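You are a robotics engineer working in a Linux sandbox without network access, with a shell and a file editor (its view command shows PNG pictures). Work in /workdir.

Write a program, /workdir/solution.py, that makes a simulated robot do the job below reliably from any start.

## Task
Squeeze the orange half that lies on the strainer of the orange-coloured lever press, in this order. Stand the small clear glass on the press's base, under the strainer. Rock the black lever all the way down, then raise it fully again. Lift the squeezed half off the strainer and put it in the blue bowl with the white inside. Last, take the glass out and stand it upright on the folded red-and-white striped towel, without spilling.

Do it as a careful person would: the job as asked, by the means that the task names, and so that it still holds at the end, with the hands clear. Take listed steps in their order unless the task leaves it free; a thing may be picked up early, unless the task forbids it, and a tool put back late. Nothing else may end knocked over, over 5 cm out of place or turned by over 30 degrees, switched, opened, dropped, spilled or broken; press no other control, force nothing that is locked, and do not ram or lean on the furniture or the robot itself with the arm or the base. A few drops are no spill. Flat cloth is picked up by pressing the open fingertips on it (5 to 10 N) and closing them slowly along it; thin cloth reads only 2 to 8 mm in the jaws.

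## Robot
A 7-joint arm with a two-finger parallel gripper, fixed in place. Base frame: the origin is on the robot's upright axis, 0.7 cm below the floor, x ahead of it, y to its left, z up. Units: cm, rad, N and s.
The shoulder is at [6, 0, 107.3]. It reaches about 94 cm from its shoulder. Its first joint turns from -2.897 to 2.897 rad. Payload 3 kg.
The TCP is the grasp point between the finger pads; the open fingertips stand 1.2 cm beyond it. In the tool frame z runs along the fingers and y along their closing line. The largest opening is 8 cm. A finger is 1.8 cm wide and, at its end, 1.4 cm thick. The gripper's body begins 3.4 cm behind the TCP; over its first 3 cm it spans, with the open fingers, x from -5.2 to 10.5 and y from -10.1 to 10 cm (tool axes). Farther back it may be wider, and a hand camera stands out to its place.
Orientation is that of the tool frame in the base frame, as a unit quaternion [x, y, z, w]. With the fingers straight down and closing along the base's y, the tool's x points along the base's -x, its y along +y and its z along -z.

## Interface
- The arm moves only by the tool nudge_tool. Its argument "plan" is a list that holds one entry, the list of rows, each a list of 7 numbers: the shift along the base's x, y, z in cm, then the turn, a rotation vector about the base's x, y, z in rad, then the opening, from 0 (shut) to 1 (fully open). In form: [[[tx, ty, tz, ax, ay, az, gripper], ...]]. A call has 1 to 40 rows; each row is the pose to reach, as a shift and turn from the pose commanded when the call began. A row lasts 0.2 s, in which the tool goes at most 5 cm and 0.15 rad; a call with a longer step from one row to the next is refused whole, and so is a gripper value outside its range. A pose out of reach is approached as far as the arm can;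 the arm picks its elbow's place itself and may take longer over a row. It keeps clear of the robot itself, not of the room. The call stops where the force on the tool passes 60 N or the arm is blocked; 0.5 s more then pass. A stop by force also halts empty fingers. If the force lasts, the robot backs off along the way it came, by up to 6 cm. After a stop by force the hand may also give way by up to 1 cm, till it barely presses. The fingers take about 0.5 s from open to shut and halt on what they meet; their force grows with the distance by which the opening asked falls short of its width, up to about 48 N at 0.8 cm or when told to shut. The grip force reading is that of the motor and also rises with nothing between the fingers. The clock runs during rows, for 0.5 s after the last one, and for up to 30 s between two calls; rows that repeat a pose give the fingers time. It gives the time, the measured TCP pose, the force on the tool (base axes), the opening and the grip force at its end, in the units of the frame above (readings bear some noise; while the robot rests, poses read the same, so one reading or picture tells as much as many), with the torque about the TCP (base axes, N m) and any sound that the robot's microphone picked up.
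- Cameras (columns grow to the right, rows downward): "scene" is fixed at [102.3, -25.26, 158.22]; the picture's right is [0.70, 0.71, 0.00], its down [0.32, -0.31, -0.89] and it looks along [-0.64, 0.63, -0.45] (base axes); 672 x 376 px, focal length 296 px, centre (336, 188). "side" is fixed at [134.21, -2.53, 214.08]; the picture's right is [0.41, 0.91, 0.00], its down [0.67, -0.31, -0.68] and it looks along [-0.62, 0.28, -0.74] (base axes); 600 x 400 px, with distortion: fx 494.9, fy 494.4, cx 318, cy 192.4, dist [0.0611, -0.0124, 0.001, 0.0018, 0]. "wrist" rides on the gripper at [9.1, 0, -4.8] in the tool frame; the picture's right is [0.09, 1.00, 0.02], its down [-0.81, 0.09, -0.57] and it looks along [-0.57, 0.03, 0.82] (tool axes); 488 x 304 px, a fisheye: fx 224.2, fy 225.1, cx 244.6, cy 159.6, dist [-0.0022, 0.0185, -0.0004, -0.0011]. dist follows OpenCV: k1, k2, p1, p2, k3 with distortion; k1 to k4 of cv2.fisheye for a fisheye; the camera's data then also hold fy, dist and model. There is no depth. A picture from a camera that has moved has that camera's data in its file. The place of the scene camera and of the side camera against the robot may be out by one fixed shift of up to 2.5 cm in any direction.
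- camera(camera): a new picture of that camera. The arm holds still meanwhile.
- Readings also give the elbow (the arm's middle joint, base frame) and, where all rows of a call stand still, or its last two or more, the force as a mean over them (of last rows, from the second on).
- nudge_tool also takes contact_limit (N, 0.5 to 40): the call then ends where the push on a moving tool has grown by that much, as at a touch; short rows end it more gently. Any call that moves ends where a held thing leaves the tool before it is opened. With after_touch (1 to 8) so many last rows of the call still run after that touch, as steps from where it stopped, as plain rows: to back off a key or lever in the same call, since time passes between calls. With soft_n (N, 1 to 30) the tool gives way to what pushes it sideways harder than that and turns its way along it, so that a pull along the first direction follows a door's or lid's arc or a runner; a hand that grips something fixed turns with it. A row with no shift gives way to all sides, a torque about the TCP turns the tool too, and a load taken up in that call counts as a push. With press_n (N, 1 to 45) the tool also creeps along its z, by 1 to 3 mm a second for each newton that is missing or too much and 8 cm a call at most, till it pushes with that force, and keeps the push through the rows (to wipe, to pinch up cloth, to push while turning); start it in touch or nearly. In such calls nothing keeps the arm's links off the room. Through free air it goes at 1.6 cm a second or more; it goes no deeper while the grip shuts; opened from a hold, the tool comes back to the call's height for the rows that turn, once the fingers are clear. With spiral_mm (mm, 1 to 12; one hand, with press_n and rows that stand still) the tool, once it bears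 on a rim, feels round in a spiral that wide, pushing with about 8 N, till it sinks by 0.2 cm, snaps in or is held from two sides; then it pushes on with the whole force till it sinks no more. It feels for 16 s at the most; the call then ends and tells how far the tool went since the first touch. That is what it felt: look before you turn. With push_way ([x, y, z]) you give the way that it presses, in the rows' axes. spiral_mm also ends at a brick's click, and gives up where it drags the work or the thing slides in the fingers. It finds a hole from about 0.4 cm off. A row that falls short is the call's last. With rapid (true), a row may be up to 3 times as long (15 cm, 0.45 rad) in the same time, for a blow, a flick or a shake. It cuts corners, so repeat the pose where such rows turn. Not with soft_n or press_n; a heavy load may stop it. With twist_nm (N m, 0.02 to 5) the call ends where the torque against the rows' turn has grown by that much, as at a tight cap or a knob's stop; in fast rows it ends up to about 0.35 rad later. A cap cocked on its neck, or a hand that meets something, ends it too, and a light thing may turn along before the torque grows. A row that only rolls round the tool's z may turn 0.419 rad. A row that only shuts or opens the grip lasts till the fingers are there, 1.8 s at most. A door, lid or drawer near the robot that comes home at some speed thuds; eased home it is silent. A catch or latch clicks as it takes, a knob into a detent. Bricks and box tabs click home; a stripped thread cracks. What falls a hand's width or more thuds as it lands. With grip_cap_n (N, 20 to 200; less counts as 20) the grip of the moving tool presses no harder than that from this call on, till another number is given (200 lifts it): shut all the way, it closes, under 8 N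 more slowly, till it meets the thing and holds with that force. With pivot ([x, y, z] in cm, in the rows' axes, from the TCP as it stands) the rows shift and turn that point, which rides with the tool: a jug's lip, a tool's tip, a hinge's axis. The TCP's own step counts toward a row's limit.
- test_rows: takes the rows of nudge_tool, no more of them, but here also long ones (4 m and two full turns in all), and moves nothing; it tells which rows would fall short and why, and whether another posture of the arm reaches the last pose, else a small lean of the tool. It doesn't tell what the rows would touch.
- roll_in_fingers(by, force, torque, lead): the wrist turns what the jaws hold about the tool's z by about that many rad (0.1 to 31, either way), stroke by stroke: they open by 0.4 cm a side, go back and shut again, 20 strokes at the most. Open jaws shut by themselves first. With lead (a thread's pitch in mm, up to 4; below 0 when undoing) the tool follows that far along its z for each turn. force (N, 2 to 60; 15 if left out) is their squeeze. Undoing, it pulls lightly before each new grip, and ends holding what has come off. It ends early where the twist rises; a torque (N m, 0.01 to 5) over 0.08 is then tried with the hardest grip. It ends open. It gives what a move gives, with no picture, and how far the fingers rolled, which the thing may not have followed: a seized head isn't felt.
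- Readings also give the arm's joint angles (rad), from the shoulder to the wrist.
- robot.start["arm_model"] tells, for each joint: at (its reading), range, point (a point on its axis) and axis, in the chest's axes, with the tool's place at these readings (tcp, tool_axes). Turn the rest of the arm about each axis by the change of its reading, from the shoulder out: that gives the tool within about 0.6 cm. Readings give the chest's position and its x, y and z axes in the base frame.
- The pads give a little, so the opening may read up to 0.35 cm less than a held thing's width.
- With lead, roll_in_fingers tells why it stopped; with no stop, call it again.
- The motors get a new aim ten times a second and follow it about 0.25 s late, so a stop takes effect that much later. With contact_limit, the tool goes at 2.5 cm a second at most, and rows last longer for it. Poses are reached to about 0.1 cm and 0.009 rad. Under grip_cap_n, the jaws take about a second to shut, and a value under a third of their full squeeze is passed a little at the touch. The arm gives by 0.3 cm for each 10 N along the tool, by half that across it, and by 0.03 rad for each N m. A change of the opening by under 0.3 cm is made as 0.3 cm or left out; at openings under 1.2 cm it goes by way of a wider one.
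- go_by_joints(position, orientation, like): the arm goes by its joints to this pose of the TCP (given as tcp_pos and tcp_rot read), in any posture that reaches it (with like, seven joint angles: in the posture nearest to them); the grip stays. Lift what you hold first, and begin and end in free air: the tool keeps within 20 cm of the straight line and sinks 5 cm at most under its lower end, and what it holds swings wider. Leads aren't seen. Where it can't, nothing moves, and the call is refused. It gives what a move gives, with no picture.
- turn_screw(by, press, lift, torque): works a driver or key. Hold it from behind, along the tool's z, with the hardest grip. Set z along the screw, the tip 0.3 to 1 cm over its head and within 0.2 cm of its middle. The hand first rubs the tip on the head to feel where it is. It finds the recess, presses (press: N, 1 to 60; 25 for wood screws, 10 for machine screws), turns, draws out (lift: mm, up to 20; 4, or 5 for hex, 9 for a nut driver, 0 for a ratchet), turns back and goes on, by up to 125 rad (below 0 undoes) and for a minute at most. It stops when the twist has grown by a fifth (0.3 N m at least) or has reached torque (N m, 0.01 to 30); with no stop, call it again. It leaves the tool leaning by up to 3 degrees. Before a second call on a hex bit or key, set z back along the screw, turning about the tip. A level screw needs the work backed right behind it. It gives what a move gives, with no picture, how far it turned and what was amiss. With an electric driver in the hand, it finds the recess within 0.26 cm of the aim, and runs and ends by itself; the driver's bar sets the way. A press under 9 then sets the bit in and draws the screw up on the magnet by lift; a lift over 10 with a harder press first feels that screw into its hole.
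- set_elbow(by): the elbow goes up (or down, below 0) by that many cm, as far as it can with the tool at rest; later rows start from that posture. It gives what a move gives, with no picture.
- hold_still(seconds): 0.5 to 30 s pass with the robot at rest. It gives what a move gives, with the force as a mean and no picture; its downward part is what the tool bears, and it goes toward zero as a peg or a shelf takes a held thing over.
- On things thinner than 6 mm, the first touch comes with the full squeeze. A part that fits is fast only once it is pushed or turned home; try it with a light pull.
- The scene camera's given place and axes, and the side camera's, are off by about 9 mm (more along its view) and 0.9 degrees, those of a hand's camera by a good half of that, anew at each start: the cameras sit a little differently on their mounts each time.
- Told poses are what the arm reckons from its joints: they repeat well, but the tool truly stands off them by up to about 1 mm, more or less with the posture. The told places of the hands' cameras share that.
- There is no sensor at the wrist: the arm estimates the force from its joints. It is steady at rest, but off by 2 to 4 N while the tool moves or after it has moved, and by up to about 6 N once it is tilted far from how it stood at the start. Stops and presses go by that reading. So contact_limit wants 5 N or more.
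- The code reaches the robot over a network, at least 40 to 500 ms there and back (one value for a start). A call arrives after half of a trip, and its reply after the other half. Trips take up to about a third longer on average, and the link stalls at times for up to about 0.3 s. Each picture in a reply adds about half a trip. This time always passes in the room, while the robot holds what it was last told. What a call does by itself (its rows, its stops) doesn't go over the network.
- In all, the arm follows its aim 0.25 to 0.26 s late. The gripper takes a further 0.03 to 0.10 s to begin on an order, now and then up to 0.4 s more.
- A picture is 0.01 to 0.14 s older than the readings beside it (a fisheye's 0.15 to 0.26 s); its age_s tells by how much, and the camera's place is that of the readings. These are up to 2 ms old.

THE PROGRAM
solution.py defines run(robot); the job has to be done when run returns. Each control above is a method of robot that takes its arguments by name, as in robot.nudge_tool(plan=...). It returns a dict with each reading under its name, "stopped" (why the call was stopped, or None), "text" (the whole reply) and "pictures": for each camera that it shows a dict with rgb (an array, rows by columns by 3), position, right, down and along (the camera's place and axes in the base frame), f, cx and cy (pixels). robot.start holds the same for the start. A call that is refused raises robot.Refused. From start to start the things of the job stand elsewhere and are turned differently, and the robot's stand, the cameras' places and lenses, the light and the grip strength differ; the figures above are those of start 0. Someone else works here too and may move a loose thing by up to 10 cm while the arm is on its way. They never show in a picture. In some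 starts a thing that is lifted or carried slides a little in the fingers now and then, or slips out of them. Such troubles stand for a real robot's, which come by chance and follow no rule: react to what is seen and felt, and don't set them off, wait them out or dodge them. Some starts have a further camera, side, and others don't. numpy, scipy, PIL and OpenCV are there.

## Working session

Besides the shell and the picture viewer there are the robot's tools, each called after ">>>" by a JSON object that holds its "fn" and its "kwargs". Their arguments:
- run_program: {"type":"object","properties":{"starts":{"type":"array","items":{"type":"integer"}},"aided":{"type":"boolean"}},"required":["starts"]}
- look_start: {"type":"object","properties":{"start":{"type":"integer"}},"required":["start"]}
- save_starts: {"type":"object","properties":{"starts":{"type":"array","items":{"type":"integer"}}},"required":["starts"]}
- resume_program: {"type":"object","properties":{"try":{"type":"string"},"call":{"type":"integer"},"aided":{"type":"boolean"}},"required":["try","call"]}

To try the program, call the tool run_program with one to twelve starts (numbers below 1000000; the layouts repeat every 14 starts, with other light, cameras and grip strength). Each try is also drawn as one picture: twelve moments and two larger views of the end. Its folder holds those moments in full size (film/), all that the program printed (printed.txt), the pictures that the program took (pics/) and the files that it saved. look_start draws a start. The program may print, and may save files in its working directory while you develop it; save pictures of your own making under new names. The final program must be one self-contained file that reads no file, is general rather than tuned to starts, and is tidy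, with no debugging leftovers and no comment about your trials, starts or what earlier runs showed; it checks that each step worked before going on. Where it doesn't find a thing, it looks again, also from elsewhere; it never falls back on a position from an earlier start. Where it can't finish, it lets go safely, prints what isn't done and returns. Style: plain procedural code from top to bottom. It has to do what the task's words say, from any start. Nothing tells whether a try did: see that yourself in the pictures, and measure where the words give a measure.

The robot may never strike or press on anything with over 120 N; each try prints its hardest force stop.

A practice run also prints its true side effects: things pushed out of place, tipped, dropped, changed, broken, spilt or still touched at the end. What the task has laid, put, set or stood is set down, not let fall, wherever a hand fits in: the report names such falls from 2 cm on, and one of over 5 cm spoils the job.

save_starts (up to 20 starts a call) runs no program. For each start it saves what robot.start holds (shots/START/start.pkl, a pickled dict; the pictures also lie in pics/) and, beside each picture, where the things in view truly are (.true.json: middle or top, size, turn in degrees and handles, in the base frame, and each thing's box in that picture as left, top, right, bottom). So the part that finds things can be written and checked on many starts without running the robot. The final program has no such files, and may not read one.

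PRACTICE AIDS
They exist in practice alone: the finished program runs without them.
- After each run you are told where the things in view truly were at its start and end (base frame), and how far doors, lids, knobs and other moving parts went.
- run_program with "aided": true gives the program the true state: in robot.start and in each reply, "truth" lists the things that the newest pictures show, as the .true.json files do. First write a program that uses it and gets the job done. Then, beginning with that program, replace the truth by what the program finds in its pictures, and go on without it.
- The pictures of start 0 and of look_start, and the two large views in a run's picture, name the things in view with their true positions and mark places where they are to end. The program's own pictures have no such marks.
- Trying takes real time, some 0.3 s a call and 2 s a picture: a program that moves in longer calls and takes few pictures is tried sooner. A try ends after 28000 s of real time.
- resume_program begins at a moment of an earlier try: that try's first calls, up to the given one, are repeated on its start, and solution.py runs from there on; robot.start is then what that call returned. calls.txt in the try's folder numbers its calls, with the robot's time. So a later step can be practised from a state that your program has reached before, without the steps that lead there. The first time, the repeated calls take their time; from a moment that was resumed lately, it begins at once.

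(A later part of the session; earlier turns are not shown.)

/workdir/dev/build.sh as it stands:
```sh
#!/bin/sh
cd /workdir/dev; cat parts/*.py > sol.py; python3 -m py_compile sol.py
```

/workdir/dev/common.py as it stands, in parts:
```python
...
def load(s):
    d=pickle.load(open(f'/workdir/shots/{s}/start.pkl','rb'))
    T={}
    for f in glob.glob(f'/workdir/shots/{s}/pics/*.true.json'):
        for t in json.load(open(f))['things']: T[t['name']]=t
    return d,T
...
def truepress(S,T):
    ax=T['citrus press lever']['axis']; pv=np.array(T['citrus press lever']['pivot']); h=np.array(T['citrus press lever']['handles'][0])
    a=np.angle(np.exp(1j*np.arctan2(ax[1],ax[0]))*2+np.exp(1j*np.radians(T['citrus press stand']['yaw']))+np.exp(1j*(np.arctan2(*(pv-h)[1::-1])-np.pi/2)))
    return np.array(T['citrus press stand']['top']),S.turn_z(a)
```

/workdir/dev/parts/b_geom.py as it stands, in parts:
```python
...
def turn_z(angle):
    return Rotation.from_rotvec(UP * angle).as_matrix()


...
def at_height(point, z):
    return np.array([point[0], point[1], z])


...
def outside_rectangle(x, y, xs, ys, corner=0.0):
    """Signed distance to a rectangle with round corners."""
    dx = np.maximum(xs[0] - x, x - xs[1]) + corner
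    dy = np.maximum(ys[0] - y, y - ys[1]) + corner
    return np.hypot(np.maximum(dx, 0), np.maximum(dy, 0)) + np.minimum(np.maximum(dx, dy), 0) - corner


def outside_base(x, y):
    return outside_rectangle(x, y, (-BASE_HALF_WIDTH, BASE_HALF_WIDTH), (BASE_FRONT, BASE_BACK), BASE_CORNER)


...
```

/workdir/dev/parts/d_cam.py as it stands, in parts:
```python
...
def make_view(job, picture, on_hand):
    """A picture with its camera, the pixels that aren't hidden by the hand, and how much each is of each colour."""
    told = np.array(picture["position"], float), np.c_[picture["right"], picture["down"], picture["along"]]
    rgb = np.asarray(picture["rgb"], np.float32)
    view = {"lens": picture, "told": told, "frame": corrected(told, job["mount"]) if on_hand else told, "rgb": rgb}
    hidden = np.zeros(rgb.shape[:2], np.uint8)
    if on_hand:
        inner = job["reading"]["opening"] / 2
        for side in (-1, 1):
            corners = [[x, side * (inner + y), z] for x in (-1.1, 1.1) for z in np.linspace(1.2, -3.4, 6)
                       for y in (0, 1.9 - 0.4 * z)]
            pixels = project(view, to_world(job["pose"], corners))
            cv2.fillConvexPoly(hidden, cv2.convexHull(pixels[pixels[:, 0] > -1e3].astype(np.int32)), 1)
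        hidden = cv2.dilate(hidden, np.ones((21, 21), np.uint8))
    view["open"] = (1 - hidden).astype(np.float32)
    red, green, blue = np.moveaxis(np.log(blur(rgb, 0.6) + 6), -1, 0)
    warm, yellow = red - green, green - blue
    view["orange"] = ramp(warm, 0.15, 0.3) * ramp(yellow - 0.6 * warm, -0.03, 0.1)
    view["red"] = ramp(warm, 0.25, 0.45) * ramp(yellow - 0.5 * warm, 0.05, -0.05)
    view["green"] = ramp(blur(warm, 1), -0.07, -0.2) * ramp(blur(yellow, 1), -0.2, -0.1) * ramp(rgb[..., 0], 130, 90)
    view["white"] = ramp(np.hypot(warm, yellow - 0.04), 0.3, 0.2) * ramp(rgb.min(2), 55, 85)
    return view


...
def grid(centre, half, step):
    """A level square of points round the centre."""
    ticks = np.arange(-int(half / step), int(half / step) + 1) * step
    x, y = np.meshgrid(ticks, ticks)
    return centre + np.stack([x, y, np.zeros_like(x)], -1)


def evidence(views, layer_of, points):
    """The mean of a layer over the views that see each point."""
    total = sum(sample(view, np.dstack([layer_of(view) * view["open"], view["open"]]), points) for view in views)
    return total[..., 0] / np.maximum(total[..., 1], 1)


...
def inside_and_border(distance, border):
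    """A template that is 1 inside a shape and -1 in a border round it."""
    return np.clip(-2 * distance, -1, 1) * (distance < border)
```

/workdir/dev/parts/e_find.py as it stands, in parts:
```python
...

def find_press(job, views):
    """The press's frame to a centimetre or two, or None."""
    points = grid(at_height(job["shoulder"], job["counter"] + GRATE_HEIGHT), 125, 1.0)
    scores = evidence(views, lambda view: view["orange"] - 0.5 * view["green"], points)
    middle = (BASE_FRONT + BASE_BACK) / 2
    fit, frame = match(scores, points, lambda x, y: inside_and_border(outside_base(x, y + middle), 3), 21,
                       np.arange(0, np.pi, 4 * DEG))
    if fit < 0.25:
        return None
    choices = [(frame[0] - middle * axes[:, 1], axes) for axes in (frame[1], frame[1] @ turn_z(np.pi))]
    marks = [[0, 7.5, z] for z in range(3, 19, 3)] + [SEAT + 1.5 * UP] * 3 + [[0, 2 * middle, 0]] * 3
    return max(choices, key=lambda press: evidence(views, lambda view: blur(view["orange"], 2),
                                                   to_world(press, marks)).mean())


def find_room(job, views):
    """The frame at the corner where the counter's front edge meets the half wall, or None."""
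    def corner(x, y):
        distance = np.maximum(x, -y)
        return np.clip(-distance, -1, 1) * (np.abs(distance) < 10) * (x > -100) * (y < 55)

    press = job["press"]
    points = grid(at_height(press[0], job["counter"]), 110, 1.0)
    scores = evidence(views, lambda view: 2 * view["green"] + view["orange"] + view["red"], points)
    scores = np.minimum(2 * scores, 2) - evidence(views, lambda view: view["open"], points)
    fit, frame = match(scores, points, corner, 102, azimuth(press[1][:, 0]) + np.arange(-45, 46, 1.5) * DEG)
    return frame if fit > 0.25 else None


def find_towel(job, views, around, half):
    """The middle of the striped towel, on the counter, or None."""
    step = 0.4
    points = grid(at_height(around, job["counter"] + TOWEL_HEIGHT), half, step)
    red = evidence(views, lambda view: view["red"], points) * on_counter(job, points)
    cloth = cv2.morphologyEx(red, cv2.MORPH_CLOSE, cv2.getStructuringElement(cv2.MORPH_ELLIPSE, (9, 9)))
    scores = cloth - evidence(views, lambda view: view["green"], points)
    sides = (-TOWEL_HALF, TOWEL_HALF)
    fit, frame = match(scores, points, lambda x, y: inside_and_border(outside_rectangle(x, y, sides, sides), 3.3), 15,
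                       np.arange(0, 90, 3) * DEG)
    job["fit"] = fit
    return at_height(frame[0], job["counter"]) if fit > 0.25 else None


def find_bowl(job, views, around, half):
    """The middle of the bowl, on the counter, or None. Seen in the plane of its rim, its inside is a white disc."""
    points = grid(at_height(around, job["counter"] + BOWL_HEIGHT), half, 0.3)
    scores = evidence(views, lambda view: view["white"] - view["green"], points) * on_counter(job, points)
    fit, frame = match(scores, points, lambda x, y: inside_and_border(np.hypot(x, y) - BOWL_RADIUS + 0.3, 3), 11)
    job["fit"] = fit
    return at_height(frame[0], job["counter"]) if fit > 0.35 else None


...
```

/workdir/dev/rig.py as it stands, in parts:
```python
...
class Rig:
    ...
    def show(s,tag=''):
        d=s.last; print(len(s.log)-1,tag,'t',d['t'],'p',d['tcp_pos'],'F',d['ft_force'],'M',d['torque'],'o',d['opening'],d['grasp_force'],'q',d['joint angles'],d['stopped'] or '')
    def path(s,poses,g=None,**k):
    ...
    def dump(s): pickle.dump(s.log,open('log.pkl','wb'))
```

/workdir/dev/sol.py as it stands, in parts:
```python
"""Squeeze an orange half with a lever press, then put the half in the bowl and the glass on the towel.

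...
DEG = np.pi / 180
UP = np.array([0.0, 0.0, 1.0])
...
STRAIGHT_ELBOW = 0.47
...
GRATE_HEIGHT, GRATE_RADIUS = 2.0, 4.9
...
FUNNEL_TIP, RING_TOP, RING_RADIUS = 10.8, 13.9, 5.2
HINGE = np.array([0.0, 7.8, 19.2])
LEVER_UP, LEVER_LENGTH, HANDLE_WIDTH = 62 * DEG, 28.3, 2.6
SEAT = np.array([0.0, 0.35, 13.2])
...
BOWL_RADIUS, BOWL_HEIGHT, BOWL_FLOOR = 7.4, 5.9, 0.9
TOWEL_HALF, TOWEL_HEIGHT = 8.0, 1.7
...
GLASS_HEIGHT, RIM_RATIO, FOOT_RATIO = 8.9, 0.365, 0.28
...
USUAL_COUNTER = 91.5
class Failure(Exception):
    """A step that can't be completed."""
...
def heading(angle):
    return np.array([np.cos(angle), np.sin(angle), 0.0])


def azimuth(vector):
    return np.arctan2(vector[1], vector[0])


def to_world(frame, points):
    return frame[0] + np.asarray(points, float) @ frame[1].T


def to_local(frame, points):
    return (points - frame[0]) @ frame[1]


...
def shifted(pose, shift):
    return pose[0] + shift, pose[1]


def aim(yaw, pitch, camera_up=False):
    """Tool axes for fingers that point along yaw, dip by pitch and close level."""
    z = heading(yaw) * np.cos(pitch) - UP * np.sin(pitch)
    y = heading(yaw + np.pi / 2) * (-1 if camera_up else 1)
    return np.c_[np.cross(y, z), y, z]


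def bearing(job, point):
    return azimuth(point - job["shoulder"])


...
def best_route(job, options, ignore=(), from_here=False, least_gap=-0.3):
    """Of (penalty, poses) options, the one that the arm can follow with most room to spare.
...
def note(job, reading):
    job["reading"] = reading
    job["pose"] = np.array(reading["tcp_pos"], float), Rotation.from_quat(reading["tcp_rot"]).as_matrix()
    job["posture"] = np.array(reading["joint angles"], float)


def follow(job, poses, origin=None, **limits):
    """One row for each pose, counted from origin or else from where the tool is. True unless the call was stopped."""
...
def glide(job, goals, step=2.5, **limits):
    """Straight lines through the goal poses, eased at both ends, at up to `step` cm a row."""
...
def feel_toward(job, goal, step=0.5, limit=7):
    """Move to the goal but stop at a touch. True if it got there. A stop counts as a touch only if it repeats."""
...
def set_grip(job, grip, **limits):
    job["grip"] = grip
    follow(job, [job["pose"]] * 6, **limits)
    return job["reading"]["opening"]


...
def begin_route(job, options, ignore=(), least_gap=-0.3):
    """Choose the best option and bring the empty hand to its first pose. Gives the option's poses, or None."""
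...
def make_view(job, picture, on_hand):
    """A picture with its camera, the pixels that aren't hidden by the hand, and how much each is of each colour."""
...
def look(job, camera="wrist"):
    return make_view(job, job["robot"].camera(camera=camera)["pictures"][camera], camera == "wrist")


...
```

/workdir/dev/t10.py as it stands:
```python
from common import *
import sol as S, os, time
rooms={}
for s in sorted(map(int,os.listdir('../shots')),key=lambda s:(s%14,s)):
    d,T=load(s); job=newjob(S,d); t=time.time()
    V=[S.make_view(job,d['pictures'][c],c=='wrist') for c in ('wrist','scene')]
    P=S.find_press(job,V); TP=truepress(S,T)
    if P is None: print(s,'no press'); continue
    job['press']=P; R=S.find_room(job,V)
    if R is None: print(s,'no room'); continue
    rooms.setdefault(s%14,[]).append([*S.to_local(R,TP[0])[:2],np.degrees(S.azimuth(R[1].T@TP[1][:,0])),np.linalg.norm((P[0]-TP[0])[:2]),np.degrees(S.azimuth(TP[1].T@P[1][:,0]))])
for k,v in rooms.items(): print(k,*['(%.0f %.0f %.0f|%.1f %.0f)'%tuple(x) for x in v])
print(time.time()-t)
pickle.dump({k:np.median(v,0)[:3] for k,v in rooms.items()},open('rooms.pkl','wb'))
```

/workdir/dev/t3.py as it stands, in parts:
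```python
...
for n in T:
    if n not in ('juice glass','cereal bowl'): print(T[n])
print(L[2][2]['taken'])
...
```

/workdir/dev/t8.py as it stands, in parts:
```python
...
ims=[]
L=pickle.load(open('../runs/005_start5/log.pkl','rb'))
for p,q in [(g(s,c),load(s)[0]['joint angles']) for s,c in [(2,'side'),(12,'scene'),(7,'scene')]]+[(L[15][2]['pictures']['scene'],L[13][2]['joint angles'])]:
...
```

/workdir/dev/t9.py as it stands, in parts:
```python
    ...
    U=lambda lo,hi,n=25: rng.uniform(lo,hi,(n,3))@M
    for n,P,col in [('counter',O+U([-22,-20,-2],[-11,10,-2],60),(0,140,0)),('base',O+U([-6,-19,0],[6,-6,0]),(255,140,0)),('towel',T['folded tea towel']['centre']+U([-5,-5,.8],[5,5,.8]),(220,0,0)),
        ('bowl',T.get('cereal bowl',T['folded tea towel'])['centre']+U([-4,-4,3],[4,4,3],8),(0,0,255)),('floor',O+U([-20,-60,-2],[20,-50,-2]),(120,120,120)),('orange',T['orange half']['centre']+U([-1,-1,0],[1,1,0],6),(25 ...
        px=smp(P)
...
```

View /workdir/dev/z.png

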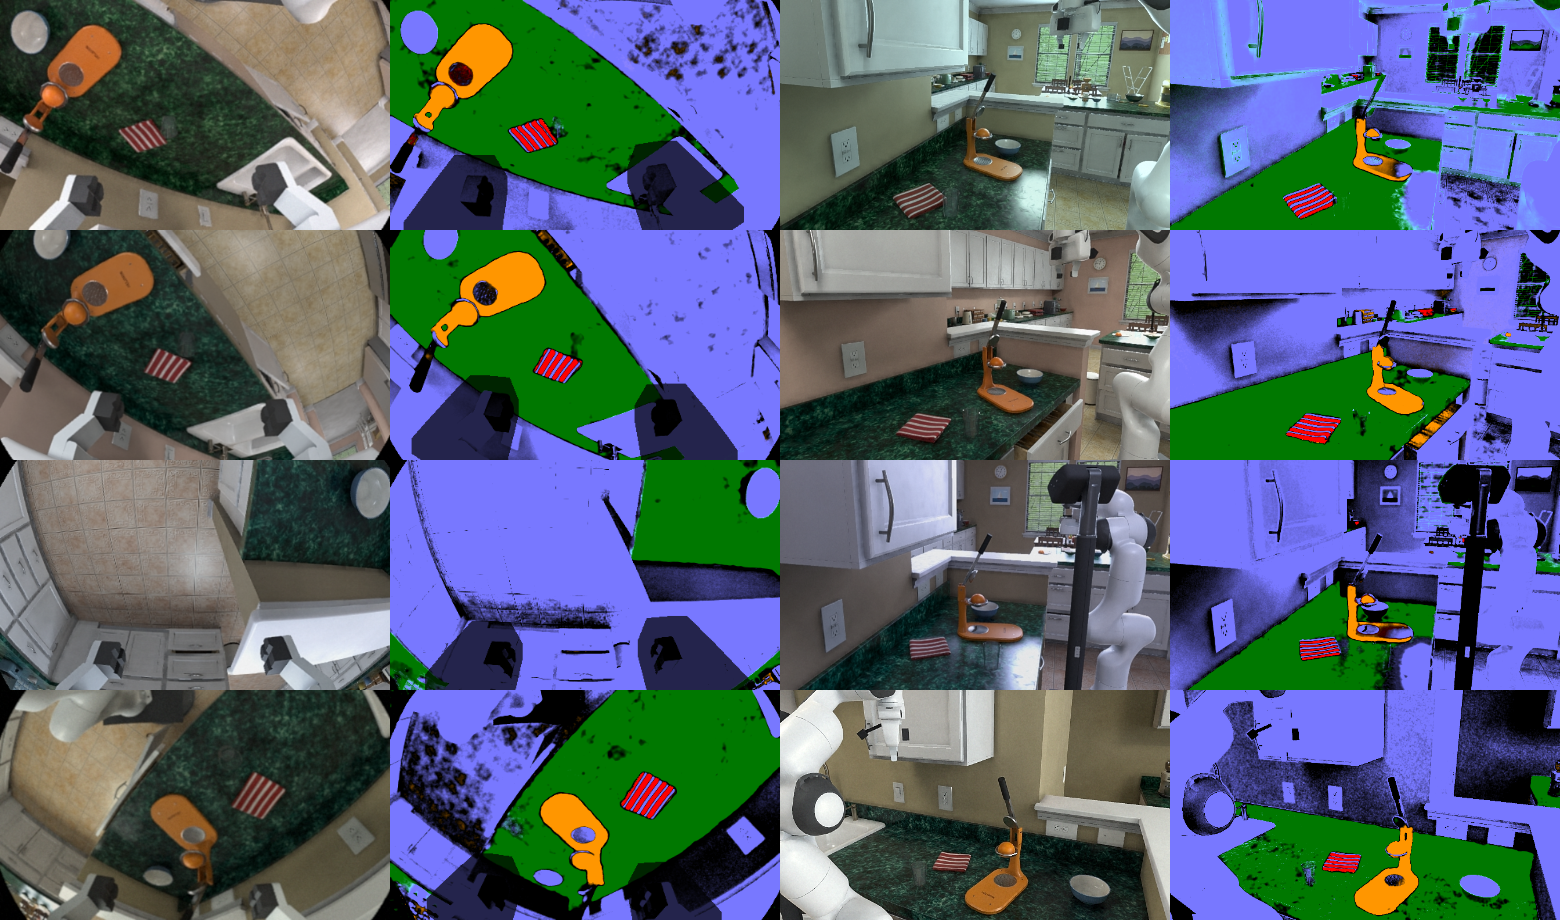

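```bash
cd /workdir/dev; cat > ed.py <<'E'
import re
def put(file,name,text):
    """replace top-level def `name` in parts/file by text"""
    f='/workdir/dev/parts/'+file; s=open(f).read()
    m=re.search(r'^def '+name+r'\(.*?(?=^\n\n(?:def |# ---|class )|\Z)',s,re.S|re.M)
    assert m,name
    text=text.strip('\n')
    s=s[:m.start()]+text+'\n'+s[m.end():] if text else s[:m.start()-2]+s[m.end():]
    open(f,'w').write(s)
def sub(file,a,b):
    f='/workdir/dev/parts/'+file; s=open(f).read(); assert s.count(a)==1,(s.count(a),a); open(f,'w').write(s.replace(a,b))
def add(file,text):
    open('/workdir/dev/parts/'+file,'a').write('\n\n'+text.strip('\n')+'\n')
E
python3 - <<'E'
from ed import *
put('d_cam.py','match','''
def match(layers, points, half, angles=(0.0,)):
    """Where templates fit grids of scores best; layers holds (scores, shape(x, y)). Gives the fit and its frame."""
    step = points[0, 1, 0] - points[0, 0, 0]
    best = -np.inf, None
    for angle in angles:
        x, y, _ = np.moveaxis(grid(np.zeros(3), half, step) @ turn_z(angle), -1, 0)
        fit = 0
        for scores, shape in layers:
            template = shape(x, y).astype(np.float32)
            fit += cv2.filter2D(scores.astype(np.float32), -1, template / np.abs(template).sum() / len(layers),
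                                borderType=cv2.BORDER_CONSTANT)
        if fit.max() > best[0]:
            best = fit.max(), (points.reshape(-1, 3)[fit.argmax()], turn_z(angle))
    return best
''')
put('e_find.py','find_press','''
def find_press(job, views):
    """The press's frame to a centimetre or two, from level cuts through its base, column and fruit; or None."""
    def column(x, y):
        return np.hypot(x, y - HINGE[1]) - 2.5

    def cut(height):
        return evidence(views, lambda view: view["orange"] - 0.5 * view["green"], points + height * UP)

    points = grid(at_height(job["shoulder"], job["counter"] + GRATE_HEIGHT), 115, 1.0)
    layers = [(cut(0), lambda x, y: inside_and_border(outside_base(x, y), 3)),
              (cut(7), lambda x, y: inside_and_border(column(x, y), 1.5)),
              (cut(15), lambda x, y: inside_and_border(np.minimum(column(x, y), np.hypot(x, y) - 3.3), 1.2))]
    fit, frame = match(layers, points, 25, np.arange(0, 360, 4) * DEG)
    job["fit"] = fit
    return frame if fit > 0.2 else None
''')
sub('e_find.py','match(scores, points, corner, 102,','match([(scores, corner)], points, 102,')
sub('e_find.py','''match(scores, points, lambda x, y: inside_and_border(outside_rectangle(x, y, sides, sides), 3.3), 15,
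                       np.arange''','''match([(scores, lambda x, y: inside_and_border(outside_rectangle(x, y, sides, sides), 3.3))],
                       points, 15, np.arange''')
sub('e_find.py','match(scores, points, lambda x, y: inside_and_border(np.hypot(x, y) - BOWL_RADIUS + 0.3, 3), 11)','match([(scores, lambda x, y: inside_and_border(np.hypot(x, y) - BOWL_RADIUS + 0.3, 3))], points, 11)')
sub('d_cam.py','np.ones((21, 21)','np.ones((15, 15)')
E
./build.sh; sed -i "s/np.degrees(S.azimuth(TP\[1\].T@P\[1\]\[:,0\]))\])/np.degrees(S.azimuth(TP[1].T@P[1][:,0])),job['fit']])/; s/|%.1f %.0f)/|%.1f %.0f %.2f)/" t10.py; python3 t10.py
```

```text
51 no press
13 no press
0 (-50 38 5|0.4 2 0.24) (-53 40 6|5.9 -42 0.25) (-53 40 9|0.4 10 0.22) (-50 38 6|1.9 10 0.24)
1 (-61 32 -6|1.3 -1 0.28) (-61 32 -7|1.9 -5 0.29) (-61 32 -5|1.3 -1 0.24) (-59 31 -7|1.7 -5 0.30)
2 (-46 33 -14|1.7 5 0.23) (-48 34 -14|2.0 5 0.22) (-48 33 -14|2.5 5 0.24) (-49 34 -14|1.1 -3 0.29)
3 (-34 31 20|0.8 7 0.25) (-41 31 19|0.3 11 0.22) (-38 31 18|2.0 -5 0.26) (-32 32 18|1.7 -5 0.24)
4 (-55 40 9|1.4 -3 0.28) (-52 40 9|2.9 9 0.33) (-57 38 6|2.8 -15 0.26) (-55 40 9|0.4 -3 0.30)
5 (-43 34 -6|0.4 -1 0.21) (-41 32 -8|1.9 7 0.28) (-51 33 -8|1.3 7 0.23) (-42 33 -8|3.8 -1 0.26) (-46 34 -9|1.4 -1 0.29) (-41 30 -10|2.0 7 0.27) (-41 32 -8|1.4 -1 0.20) (-47 32 -11|2.0 11 0.26)
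6 (-58 30 8|0.6 3 0.29) (-58 32 5|2.4 3 0.22) (-55 31 7|1.4 -1 0.28) (-58 31 7|1.7 -1 0.29)
7 (-35 32 12|1.3 0 0.25) (-33 32 11|1.8 -4 0.27) (-33 32 12|3.2 4 0.27) (-34 30 13|4.6 -4 0.27)
8 (-51 25 4|1.4 2 0.27) (-51 24 4|0.8 -6 0.21) (-52 23 6|0.3 2 0.31) (-54 23 5|0.3 2 0.27)
9 (-28 29 -12|13.7 57 0.21) (-32 32 -8|0.7 1 0.26) (-34 31 -8|2.2 5 0.26)
10 (-51 26 -15|1.4 0 0.24) (-59 27 -15|0.8 0 0.23) (-59 26 -16|1.6 -4 0.23) (-49 25 -17|3.7 0 0.24)
11 (-42 32 4|0.5 4 0.25) (-47 31 3|1.8 -0 0.24) (-44 32 3|0.5 -0 0.25) (-45 32 4|3.0 8 0.24)
12 (-47 30 10|1.2 -7 0.30) (-56 21 27|1.0 -23 0.24) (-49 30 10|1.2 -7 0.24) (-47 30 11|1.3 1 0.30)
13 (-54 30 -13|6.6 -0 0.25) (-54 32 -15|2.5 -0 0.31) (-59 30 -13|2.3 -8 0.27)
2.5867419242858887
```

```bash
cd /workdir/dev; python3 - <<'E'
from ed import *
put('e_find.py','find_press','''
def find_press(job, views):
    """The press's frame to a centimetre or two, from level cuts through its base, column and fruit; or None."""
    def cut(height):
        return evidence(views, lambda view: view["orange"] - view["green"], points + height * UP)

    points = grid(at_height(job["shoulder"], job["counter"] + GRATE_HEIGHT), 115, 1.0)
    layers = [(3 * cut(0), lambda x, y: inside_and_border(outside_base(x, y), 3) * (np.hypot(x, y) > GRATE_RADIUS)),
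              (0.5 * cut(9), lambda x, y: np.hypot(x, y - HINGE[1]) < 2.5),
              (0.5 * cut(15), lambda x, y: (np.hypot(x, y - HINGE[1]) < 2.5) | (np.hypot(x, y) < 3))]
    fit, frame = match(layers, points, 25, np.arange(0, 360, 4) * DEG)
    job["fit"] = fit
    return frame if fit > 0.35 else None
''')
E
./build.sh; python3 t10.py
```

```text
0 (-51 38 6|0.4 -2 0.88) (-53 39 6|0.6 -2 0.80) (-53 40 7|1.7 6 0.97) (-50 38 6|0.6 -2 0.91)
1 (-61 32 -6|0.5 -1 1.04) (-62 31 -6|0.9 -1 1.10) (-60 32 -6|0.5 3 0.93) (-60 31 -6|1.7 3 1.05)
2 (-46 34 -13|0.3 1 0.75) (-48 34 -14|1.3 5 0.91) (-49 33 -15|0.3 1 0.89) (-49 34 -14|1.1 -3 1.04)
3 (-34 31 20|0.8 -5 0.84) (-41 31 19|0.3 -1 0.82) (-38 31 19|1.1 -1 0.86) (-32 32 18|1.4 -5 0.84)
4 (-55 40 8|0.7 1 1.03) (-52 39 9|1.1 1 1.09) (-57 38 6|1.4 1 0.84) (-55 39 9|0.4 1 1.05)
5 (-42 35 -6|1.4 3 0.81) (-41 32 -8|0.7 -1 0.94) (-51 33 -9|0.4 3 0.87) (-42 33 -9|0.9 3 0.94) (-46 33 -9|1.4 3 1.04) (-42 30 -9|0.8 -1 0.99) (-41 32 -9|0.8 3 0.75) (-46 32 -10|1.1 3 0.98)
6 (-58 30 7|0.6 -1 1.07) (-58 32 5|1.7 3 0.82) (-55 31 7|1.4 -1 1.03) (-58 31 7|0.4 -1 1.07)
7 (-35 32 12|0.4 0 0.94) (-33 32 11|1.4 -4 0.95) (-33 32 13|1.8 -4 0.98) (-34 30 13|3.6 -4 0.87)
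8 (-51 25 4|1.4 2 1.01) (-52 23 4|0.8 2 0.69) (-52 23 6|0.3 2 1.10) (-54 23 6|0.3 -2 0.82)
9 (-29 30 -7|1.4 -3 0.85) (-32 32 -8|0.9 1 1.01) (-34 31 -8|1.7 1 0.91) (-33 32 -8|0.9 1 0.66)
10 (-50 26 -15|1.4 4 0.95) (-59 27 -15|0.8 0 0.92) (-59 26 -17|0.7 0 0.96) (-49 26 -16|2.4 4 0.88)
11 (-42 32 3|0.5 -0 1.05) (-47 31 3|0.5 -0 0.96) (-44 32 3|0.5 -0 0.90) (-46 32 4|1.1 4 0.91)
12 (-46 31 9|1.2 1 1.01) (-53 31 9|1.1 25 0.56) (-49 31 10|0.4 -3 0.70) (-47 31 10|1.3 -3 0.97)
13 (-57 31 -17|0.5 -4 0.76) (-54 31 -14|0.5 -4 0.99) (-53 32 -14|1.5 4 1.01) (-59 31 -14|1.7 -4 0.96)
2.466252088546753
```

```bash
cd /workdir/dev; df -h /workdir | tail -1; python3 - <<'E'
from ed import *
add('e_find.py','''
def calibrate(job, views):
    pass


def fit_press(job, views):
    pass


def find_glass(job, views, around, half):
    pass
''')
E
cat > parts/f_survey.py <<'E'


# ---------------------------------------------------------------- looking round

def look_at(job, target, swing, distance, dip):
    """A wrist picture of the target from about this far, this steeply and this much to the side; or None."""
    options = []
    for yaw, far, steep in itertools.product(np.array([0, -15, 15, -35, 35]) * DEG, (1, 0.8, 1.25, 1.6),
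                                             np.array([0, -14, 14, -28, 28]) * DEG):
        axes = aim(bearing(job, target) + swing + yaw, dip + steep + 35 * DEG)
        eye = job["eye"][0] + far * distance * job["eye"][1][:, 2]
        options.append((3 * abs(yaw) + 4 * abs(np.log(far)) + 3 * abs(steep), [(target - axes @ eye, axes)]))
    return look(job) if begin_route(job, options, least_gap=3) else None


def first_look(job):
    """Find the press and the counter roughly, turning the hand about if the first pictures don't show them."""
    pictures = job["robot"].start["pictures"]
    views = [make_view(job, picture, name == "wrist") for name, picture in pictures.items()]
    eye = views[list(pictures).index("wrist")]["told"]
    job["eye"] = to_local(job["pose"], eye[0]), job["pose"][1].T @ eye[1]
    position, axes = job["pose"]
    for turn in (0, 0.9, -0.9):
        if turn:
            glide(job, [(position, turn_z(turn) @ axes)])
            views += [look(job), look(job, "scene")]
        job["press"] = find_press(job, views)
        job["room"] = job["press"] and find_room(job, views)
        if job["room"]:
            return
    raise Failure("I can't find the press on the counter")


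def survey(job):
    """Look over the counter with the wrist camera and measure where everything stands."""
    first_look(job)
    views = []
    for along, swing, distance, dip in ((5, 0, 55, 55), (15, -30, 42, 55), (0, 0, 30, 50), (-15, -35, 32, 55),
                                        (-25, 0, 36, 75), (-30, 35, 34, 50), (-38, -20, 30, 50)):
        target = to_world(job["room"], [to_local(job["room"], job["press"][0])[0] + along, 24, 0])
        view = look_at(job, target, swing * DEG, distance, dip * DEG)
        views += [view] if view else []
        if view and len(views) < 3:
            job["press"] = find_press(job, views) or job["press"]
            job["room"] = find_room(job, views) or job["room"]
    job["survey"] = views
    calibrate(job, views)
    fit_press(job, views)
    job["room"] = find_room(job, views) or job["room"]
    middle = to_world(job["room"], [-60, 30, 0])
    for name, find in (("towel", find_towel), ("bowl", find_bowl), ("glass", find_glass)):
        place = find(job, views, middle, 70)
        if place is None:
            raise Failure("I can't find the " + name)
        job[name] = place
E
cat > parts/g_task.py <<'E'


# ---------------------------------------------------------------- the glass

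def glass_pose(job, foot, yaw, back=0.0, lift=0.0):
    """The hand round a glass standing at foot, or that far back from it and above it.

    The hand is nearly level with its camera on top, so that the strainer passes between the two.
    """
    tall = job["glass height"]
    height = np.clip(16.0 - job["eye"][0][0], tall - 2.0, tall - 1.2)
    short = max(0.5, RIM_RATIO * tall - 2.7)
    return foot - (short + back) * heading(yaw) + (height + lift) * UP, aim(yaw, 10 * DEG, camera_up=True)


def slants(job, point):
    """Ways for the level hand to face a point. The wrist stays off the counter only if it comes in at a slant."""
    return bearing(job, point) - np.array([18, 30, 45, 62, 80, 100]) * DEG


def press_yaws(job):
    inward = azimuth(job["press"][1][:, 1])
    yaws = inward - np.arange(-10, 81, 10) * DEG
    return [yaw for yaw in yaws if 0.2 < np.sin(bearing(job, job["press"][0]) - yaw) < 0.93]


def ways_to_press(job, lifted):
    """Options for carrying the glass from where it was lifted to under the strainer."""
    grate, clear = job["press"][0], min(2.0, FUNNEL_TIP + 0.5 - job["glass height"])
    options = []
    for yaw, back in itertools.product(press_yaws(job), (0, 9)):
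        gate = glass_pose(job, grate, yaw, 12, clear)
        raised = at_height(lifted[0], gate[0][2]), lifted[1]
        aside = shifted(raised, -back * heading(azimuth(lifted[1][:, 2])))
        options.append((back / 20, [raised, aside, gate, glass_pose(job, grate, yaw, 7, clear),
                                    glass_pose(job, grate, yaw, 0, 0.6)]))
    return options


def pick_up_glass(job):
    for _ in range(5):
        foot = job["glass"]
        options = [(penalty, [glass_pose(job, foot, yaw, 12, 12), glass_pose(job, foot, yaw, 6.5, 0.5),
                              glass_pose(job, foot, yaw)] + poses)
                   for yaw in slants(job, foot) for penalty, poses in ways_to_press(job, glass_pose(job, foot, yaw))]
        route = begin_route(job, options, ignore=("glass",))
        if route is None:
            raise Failure("I can't reach the glass")
        yaw = azimuth(route[0][1][:, 2])
        for back, lift in ((12, 12), (10, 5), (6.5, 0.5)):
            glide(job, [glass_pose(job, job["glass"], yaw, back, lift)], 1.5)
            job["glass"] = find_glass(job, [look(job)], job["glass"], 12)
            if np.linalg.norm(job["glass"] - foot) > 2:
                glide(job, [route[0]])
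                break
        else:
            feel_toward(job, glass_pose(job, job["glass"], yaw))
            if set_grip(job, 0, grip_cap_n=200) > 5:
                return
    raise Failure("I can't get hold of the glass")


def stand_glass_under_strainer(job):
    pick_up_glass(job)
    choice = best_route(job, ways_to_press(job, job["pose"]), ("glass",), from_here=True)
    raised, aside, gate, sill, inside = choice[0]
    for pose in (raised, aside, gate, sill):
        if not glide(job, [pose], 1.5):
            raise Failure("glass lost")
        look(job)
    feel_toward(job, shifted(sill, -3 * UP), 0.2, 6)
    level = job["pose"][0][2] + 0.6
    glide(job, [(at_height(sill[0], level), sill[1])], 0.5)
    feel_toward(job, (at_height(inside[0], level), inside[1]))
    feel_toward(job, (at_height(inside[0], level - 1.5), inside[1]), 0.15, 6)
    set_grip(job, 1)
    job["glass"], job["press yaw"] = job["press"][0], azimuth(inside[1][:, 2])
    glide(job, [shifted(job["pose"], -7 * heading(job["press yaw"])), gate], 1)
    look(job)
    glide(job, [shifted(gate, 6 * UP)])


def stand_glass_on_towel(job):
    grate, yaw = job["press"][0], job["press yaw"]
    clear = min(2.0, FUNNEL_TIP + 0.5 - job["glass height"])
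    gate, inside = glass_pose(job, grate, yaw, 12, clear), glass_pose(job, grate, yaw)

    def ways():
        top = job["towel"] + TOWEL_HEIGHT * UP
        return [(0, [glass_pose(job, top, way, 14, 2), glass_pose(job, top, way, 0, 1.5), glass_pose(job, top, way),
                     glass_pose(job, top, way, 8)]) for way in slants(job, top)]

    if not begin_route(job, [(penalty, [gate, shifted(inside, 0.6 * UP), gate] + poses) for penalty, poses in ways()], ("glass",)):
        raise Failure("no way to the towel")
    look(job)
    glide(job, [glass_pose(job, grate, yaw, 6.5)], 1)
    feel_toward(job, inside)
    set_grip(job, 0, grip_cap_n=200)
    if not glide(job, [shifted(inside, 0.6 * UP), glass_pose(job, grate, yaw, 7, 0.6), gate], 0.7):
        raise Failure("glass lost")
    look(job)
    for _ in range(4):
        route = best_route(job, ways(), ("glass",), from_here=True)[0]
        if not glide(job, route[:1], 1.5):
            raise Failure("glass lost")
        towel, job["towel"] = job["towel"], find_towel(job, [look(job)], job["towel"], 28)
        if np.linalg.norm(towel - job["towel"]) < 2:
            break
    if not glide(job, route[1:2], 1.5):
        raise Failure("glass lost")
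    look(job)
    feel_toward(job, shifted(route[2], -2 * UP), 0.15, 6)
    set_grip(job, 1)
    glide(job, [shifted(job["pose"], route[3][0] - route[2][0])], 1)
    look(job)
    glide(job, [shifted(route[0], 6 * UP)])
    look(job)


# ---------------------------------------------------------------- the lever

def lever_pose(job, angle, pitch):
    press = job["press"]
    grip = HINGE + (LEVER_LENGTH - 3.0) * np.array([0, -np.cos(angle), np.sin(angle)])
    return to_world(press, grip), aim(azimuth(press[1][:, 1]), pitch)


def lever_angle(job):
    _, y, z = to_local(job["press"], job["pose"][0]) - HINGE
    return np.arctan2(z, -y)


def rock_lever(job):
    def arc(angles, top, bottom):
        return [lever_pose(job, angle, np.interp(angle, [0, LEVER_UP], [bottom, top])) for angle in angles]

    options = []
    for top, bottom in itertools.product(np.arange(30, 101, 10) * DEG, np.arange(45, 91, 7.5) * DEG):
        poses = arc(np.linspace(LEVER_UP, -4 * DEG, 6), top, bottom)
        options.append((abs(top - bottom - 20 * DEG) + 2 * max(0, 65 * DEG - bottom),
                        [shifted(poses[0], -8 * poses[0][1][:, 2])] + poses))
    route = begin_route(job, options, ignore=("lever",))
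    if route is None:
        raise Failure("I can't reach the lever")
    top, bottom = (np.arctan2(-pose[1][2, 2], -pose[1][2, 0]) for pose in (route[1], route[-1]))
    look(job)
    feel_toward(job, route[1])
    set_grip(job, 0, grip_cap_n=200)
    angle = 4 * DEG
    follow(job, arc(np.linspace(LEVER_UP, angle, 36), top, bottom))
    stalls = 0
    while stalls < 2 and angle > -10 * DEG and not job["reading"]["stopped"]:
        before = lever_angle(job)
        origin, goal = arc([angle, angle - 0.8 * DEG], top, bottom)
        follow(job, [goal] * 2, origin)
        angle -= 0.8 * DEG
        stalls = stalls + 1 if before - lever_angle(job) < 0.25 * DEG else 0
    note(job, job["robot"].hold_still(seconds=2))
    look(job)
    poses = arc(np.linspace(angle, LEVER_UP, 40), top, bottom)
    follow(job, poses, poses[0])
    look(job)
    set_grip(job, 1)
    glide(job, route[:1])
    look(job)


# ---------------------------------------------------------------- the orange

def ways_to_bowl(job):
    bowl, options = job["bowl"], []
    for swing, pitch, short in itertools.product(np.array([0, -20, 20, -40, 40, -65]) * DEG,
                                                 np.array([64, 72, 82, 56, 46]) * DEG, (0, 1.5)):
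        yaw = bearing(job, bowl) + swing
        down = bowl - short * heading(yaw) + np.interp(pitch, [45 * DEG, 64 * DEG], [6.5, 4.5]) * UP, aim(yaw, pitch)
        options.append((abs(swing) + 10 * max(0, 64 * DEG - pitch) + 3 * abs(pitch - 64 * DEG) + short / 2,
                        [(at_height(down[0], bowl[2] + 17) - 6 * heading(yaw), down[1]), shifted(down, 8 * UP), down]))
    return options


def move_orange_to_bowl(job):
    press = job["press"]
    options = []
    for swing, pitch in itertools.product(np.array([0, -18, 18, -36, 36]) * DEG, np.array([45, 38]) * DEG):
        yaw = azimuth(press[1][:, 1]) + swing
        over = to_world(press, at_height(SEAT, RING_TOP + 3.3)), aim(yaw, pitch)
        options.append((abs(swing) + 5 * abs(pitch - 45 * DEG), [shifted(over, -11 * heading(yaw)), over, shifted(over, -1.3 * UP)]))
    route = begin_route(job, options)
    if route is None:
        raise Failure("I can't reach the orange")
    look(job)
    feel_toward(job, route[1])
    feel_toward(job, shifted(route[1], -3 * UP), 0.15, 6)
    glide(job, [shifted(job["pose"], 0.15 * UP)], 0.5)
    set_grip(job, 0, grip_cap_n=30)
    if not glide(job, route[1::-1], 1):
        raise Failure("orange lost")
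    look(job)
    for _ in range(4):
        side = to_world(press, [12, -16, 16])
        options = [(penalty + len(via), [(point, job["pose"][1]) for point in via] + poses)
                   for penalty, poses in ways_to_bowl(job) for via in ([job["pose"][0]], [side])]
        route = best_route(job, options, from_here=True)[0]
        if not glide(job, route[:2], 2):
            raise Failure("orange lost")
        bowl, job["bowl"] = job["bowl"], find_bowl(job, [look(job)], job["bowl"], 25)
        if np.linalg.norm(bowl - job["bowl"]) < 1:
            break
    if not glide(job, route[2:3], 1.5):
        raise Failure("orange lost")
    look(job)
    feel_toward(job, shifted(route[3], -2.5 * UP), 0.3, 6)
    set_grip(job, 1)
    glide(job, [route[2]], 1.5)
    look(job)
    glide(job, [route[1]])
    look(job)


# ---------------------------------------------------------------- the job

def run(robot):
    start = robot.start
    model = start["arm_model"]
    low, high = np.array(model["range"], float).T
    low[3] = STRAIGHT_ELBOW
    job = {"robot": robot, "shoulder": np.add(start["chest position"], model["point"][0]), "low": low, "high": high,
           "grip": 1.0, "mount": np.zeros(6), "counter": USUAL_COUNTER, "glass height": GLASS_HEIGHT}
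    note(job, start)
    steps = [(survey, "finding the things"), (stand_glass_under_strainer, "standing the glass under the strainer"),
             (rock_lever, "rocking the lever"), (move_orange_to_bowl, "putting the orange half in the bowl"),
             (stand_glass_on_towel, "standing the glass on the towel")]
    for number, (step, _) in enumerate(steps):
        try:
            step(job)
        except (Failure, robot.Refused) as trouble:
            print(f"Stopped: {trouble}. Not done: {', '.join(name for _, name in steps[number:])}.")
            return
    print("Done.")
E
cat > harness.py <<'E'
import pickle, sys, time, traceback, numpy as np
np.set_printoptions(precision=2,suppress=True,linewidth=200)
class Rec:
    def __init__(s,robot):
        s.r=robot; s.start=robot.start; s.Refused=robot.Refused; s.log=[('start',{},dict(robot.start))]; s.T={}; s.tr(robot.start); s.job=None
    def tr(s,d):
        for t in d.get('truth') or []: s.T[t['name']]=t
    def __getattr__(s,name):
        def f(**k):
            fr=sys._getframe(1); st=[]
            while fr:
                if fr.f_code.co_filename.endswith('sol.py'):
                    st.append(f'{fr.f_code.co_name}:{fr.f_lineno}'); s.job=fr.f_locals.get('job',s.job)
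                fr=fr.f_back
            extra={'stack':st[::-1][1:],'job':{a:b for a,b in (s.job or {}).items() if a in ('press','room','glass','towel','bowl','mount','counter','glass height','fit','orange')}}
            try: d=getattr(s.r,name)(**k)
            except s.Refused as e:
                s.log.append(('refused',k,dict(extra,stopped='REFUSED '+name+' '+str(e),text='',pictures={}))); raise
            s.log.append((name,k,dict(d,**extra))); s.tr(d); return d
        return f
def go(robot,patch=None,after=None):
    import sol as S
    r=Rec(robot); t=time.process_time()
    if patch: patch(S,r)
    try:
        try: S.run(r)
        except Exception: traceback.print_exc(limit=-3,file=sys.stdout)
        if after: after(S,r)
    finally:
        pickle.dump(r.log,open('log.pkl','wb')); open('sol.txt','w').write(open(S.__file__).read()); print('cpu',round(time.process_time()-t))
def aided(S,r):
    from common import truepress
    def cal(job,views): job['counter']=r.T['citrus press stand']['top'][2]-2
    def fp(job,views): job['press']=truepress(S,r.T)
    def thing(n):
        def f(job,views,around,half):
            t=r.T[n]
            if 'glass' in n: job['glass height']=t['size'][2]
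            return np.array([*t['centre'][:2],job['counter']])
        return f
    S.calibrate,S.fit_press,S.find_glass,S.find_towel,S.find_bowl=cal,fp,thing('juice glass'),thing('folded tea towel'),thing('cereal bowl')
def peek(S,r):
    r.hold_still(seconds=2); r.camera(camera='wrist'); r.camera(camera='scene')
E
cat > show.py <<'E'
from common import *
import sys
from scipy.spatial.transform import Rotation as Rot
def runlog(n): return pickle.load(open(sorted(glob.glob('/workdir/runs/%03d_*'%int(n)))[0]+'/log.pkl','rb'))
if __name__=='__main__':
  L=runlog(sys.argv[1]); a,b=(int(sys.argv[2]),int(sys.argv[3])) if len(sys.argv)>3 else (0,999)
  if a<0: a+=len(L)
  for i,(n,k,d) in enumerate(L):
    if not(a<=i<=b) or i==0: continue
    P=d['job'].get('press') or (np.zeros(3),np.eye(3)); s='>'.join(x.split(':')[0][:9]+(':'+x.split(':')[1] if j==len(d['stack'][:2])-1 or j==0 else '') for j,x in enumerate(d['stack'][:2]))
    if 'tcp_pos' in d:
        R=P[1].T@Rot.from_quat(d['tcp_rot']).as_matrix()
        print(i,s,n[:2],'p',np.round((d['tcp_pos']-P[0])@P[1],1),'yp',round(np.degrees(np.arctan2(-R[0,2],R[1,2]))),round(np.degrees(np.arcsin(-R[2,2]))),'F',np.round(np.array(d['ft_force'])@P[1]).astype(int),'o',d['opening'],(d['stopped'] or '').replace('the force on the tool changed by as much as was asked','TOUCH').split('; the comm')[0][8:150],*[l for l in d['text'].split('\n') if 'heard' in l])
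    else:
        print(i,s,n[:3],k.get('camera',''),d['stopped'] or '',*[f"{t['name'][:6]}{np.round((t['centre']-P[0])@P[1],1)}t{t['tilt']}" for t in d.get('truth') or [] if t['name'] in('juice glass','orange half')],*[f"lev {t['now']}" for t in d.get('truth') or [] if 'lever' in t['name'] and t['now']!=-62])
E
./build.sh
cat > /workdir/solution.py <<'E'
import sys
sys.path.insert(0,'/workdir/dev')
import harness
def run(robot): harness.go(robot,harness.aided,harness.peek)
E
```

```text
/dev/vda        252G  1.7G   80G   3% /
```

>>> {"fn": "run_program", "kwargs": {"starts": [5], "aided": true}}

```text
start 5: the program ran to its end; ended at 195 s after 92 calls; force stops 0; side effects: orange half is still touched; picture: runs/008_start5/film.png
truly, at the start (base frame, cm): juice glass middle [63.2, -27.0, 94.9], turned -125.0 degrees; citrus press stand top [55.2, -48.7, 92.4], turned -139.0 degrees; citrus press lever middle [55.9, -49.6, 123.2], turned to -62.0 degrees (shut -62.0, open 0.0); orange half middle [55.4, -49.0, 107.4], turned -49.0 degrees; cereal bowl middle [31.2, -69.9, 93.4], turned 70.0 degrees; folded tea towel middle [86.0, -33.7, 91.3], turned -92.0 degrees
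truly, at the end (base frame, cm): juice glass middle [55.2, -48.8, 96.9], turned -133.0 degrees; citrus press stand top [55.2, -48.7, 92.4], turned -139.0 degrees; citrus press lever middle [55.9, -49.6, 123.2], turned to -62.0 degrees (shut -62.0, open 0.0); orange half middle [48.2, -40.6, 109.1], turned -49.0 degrees; cereal bowl middle [31.2, -69.9, 93.4], turned 70.0 degrees; folded tea towel middle [86.0, -33.7, 91.3], turned -92.0 degrees; citrus press middle [51.4, -44.4, 101.8], turned -139.0 degrees; flatware drawer middle [46.1, -45.6, 73.2], slid to 0.0 (shut 0.0, open 44.0)
truly, parts that move: citrus press lever turns from -62 (shut) to 0 (open) degrees: -62 at the start, -62 to 0 on the way, -62 at the end; flatware drawer slides from 0 (shut) to 440 (open) mm: 0 at the start, 0 to 0 on the way, 0 at the end
Traceback (most recent call last):
  File "/workdir/dev/harness.py", line 26, in go
    try: S.run(r)
         ~~~~~^^^
  File "/workdir/dev/sol.py", line 798, in run
    step(job)
    ~~~~^^^^^
  File "/workdir/dev/sol.py", line 766, in move_orange_to_bowl
    route = best_route(job, options, from_here=True)[0]
            ~~~~~~~~~~~~~~~~~~~~~~~~~~~~~~~~~~~~~~~~^^^
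TypeError: 'NoneType' object is not subscriptable
cpu 8
```

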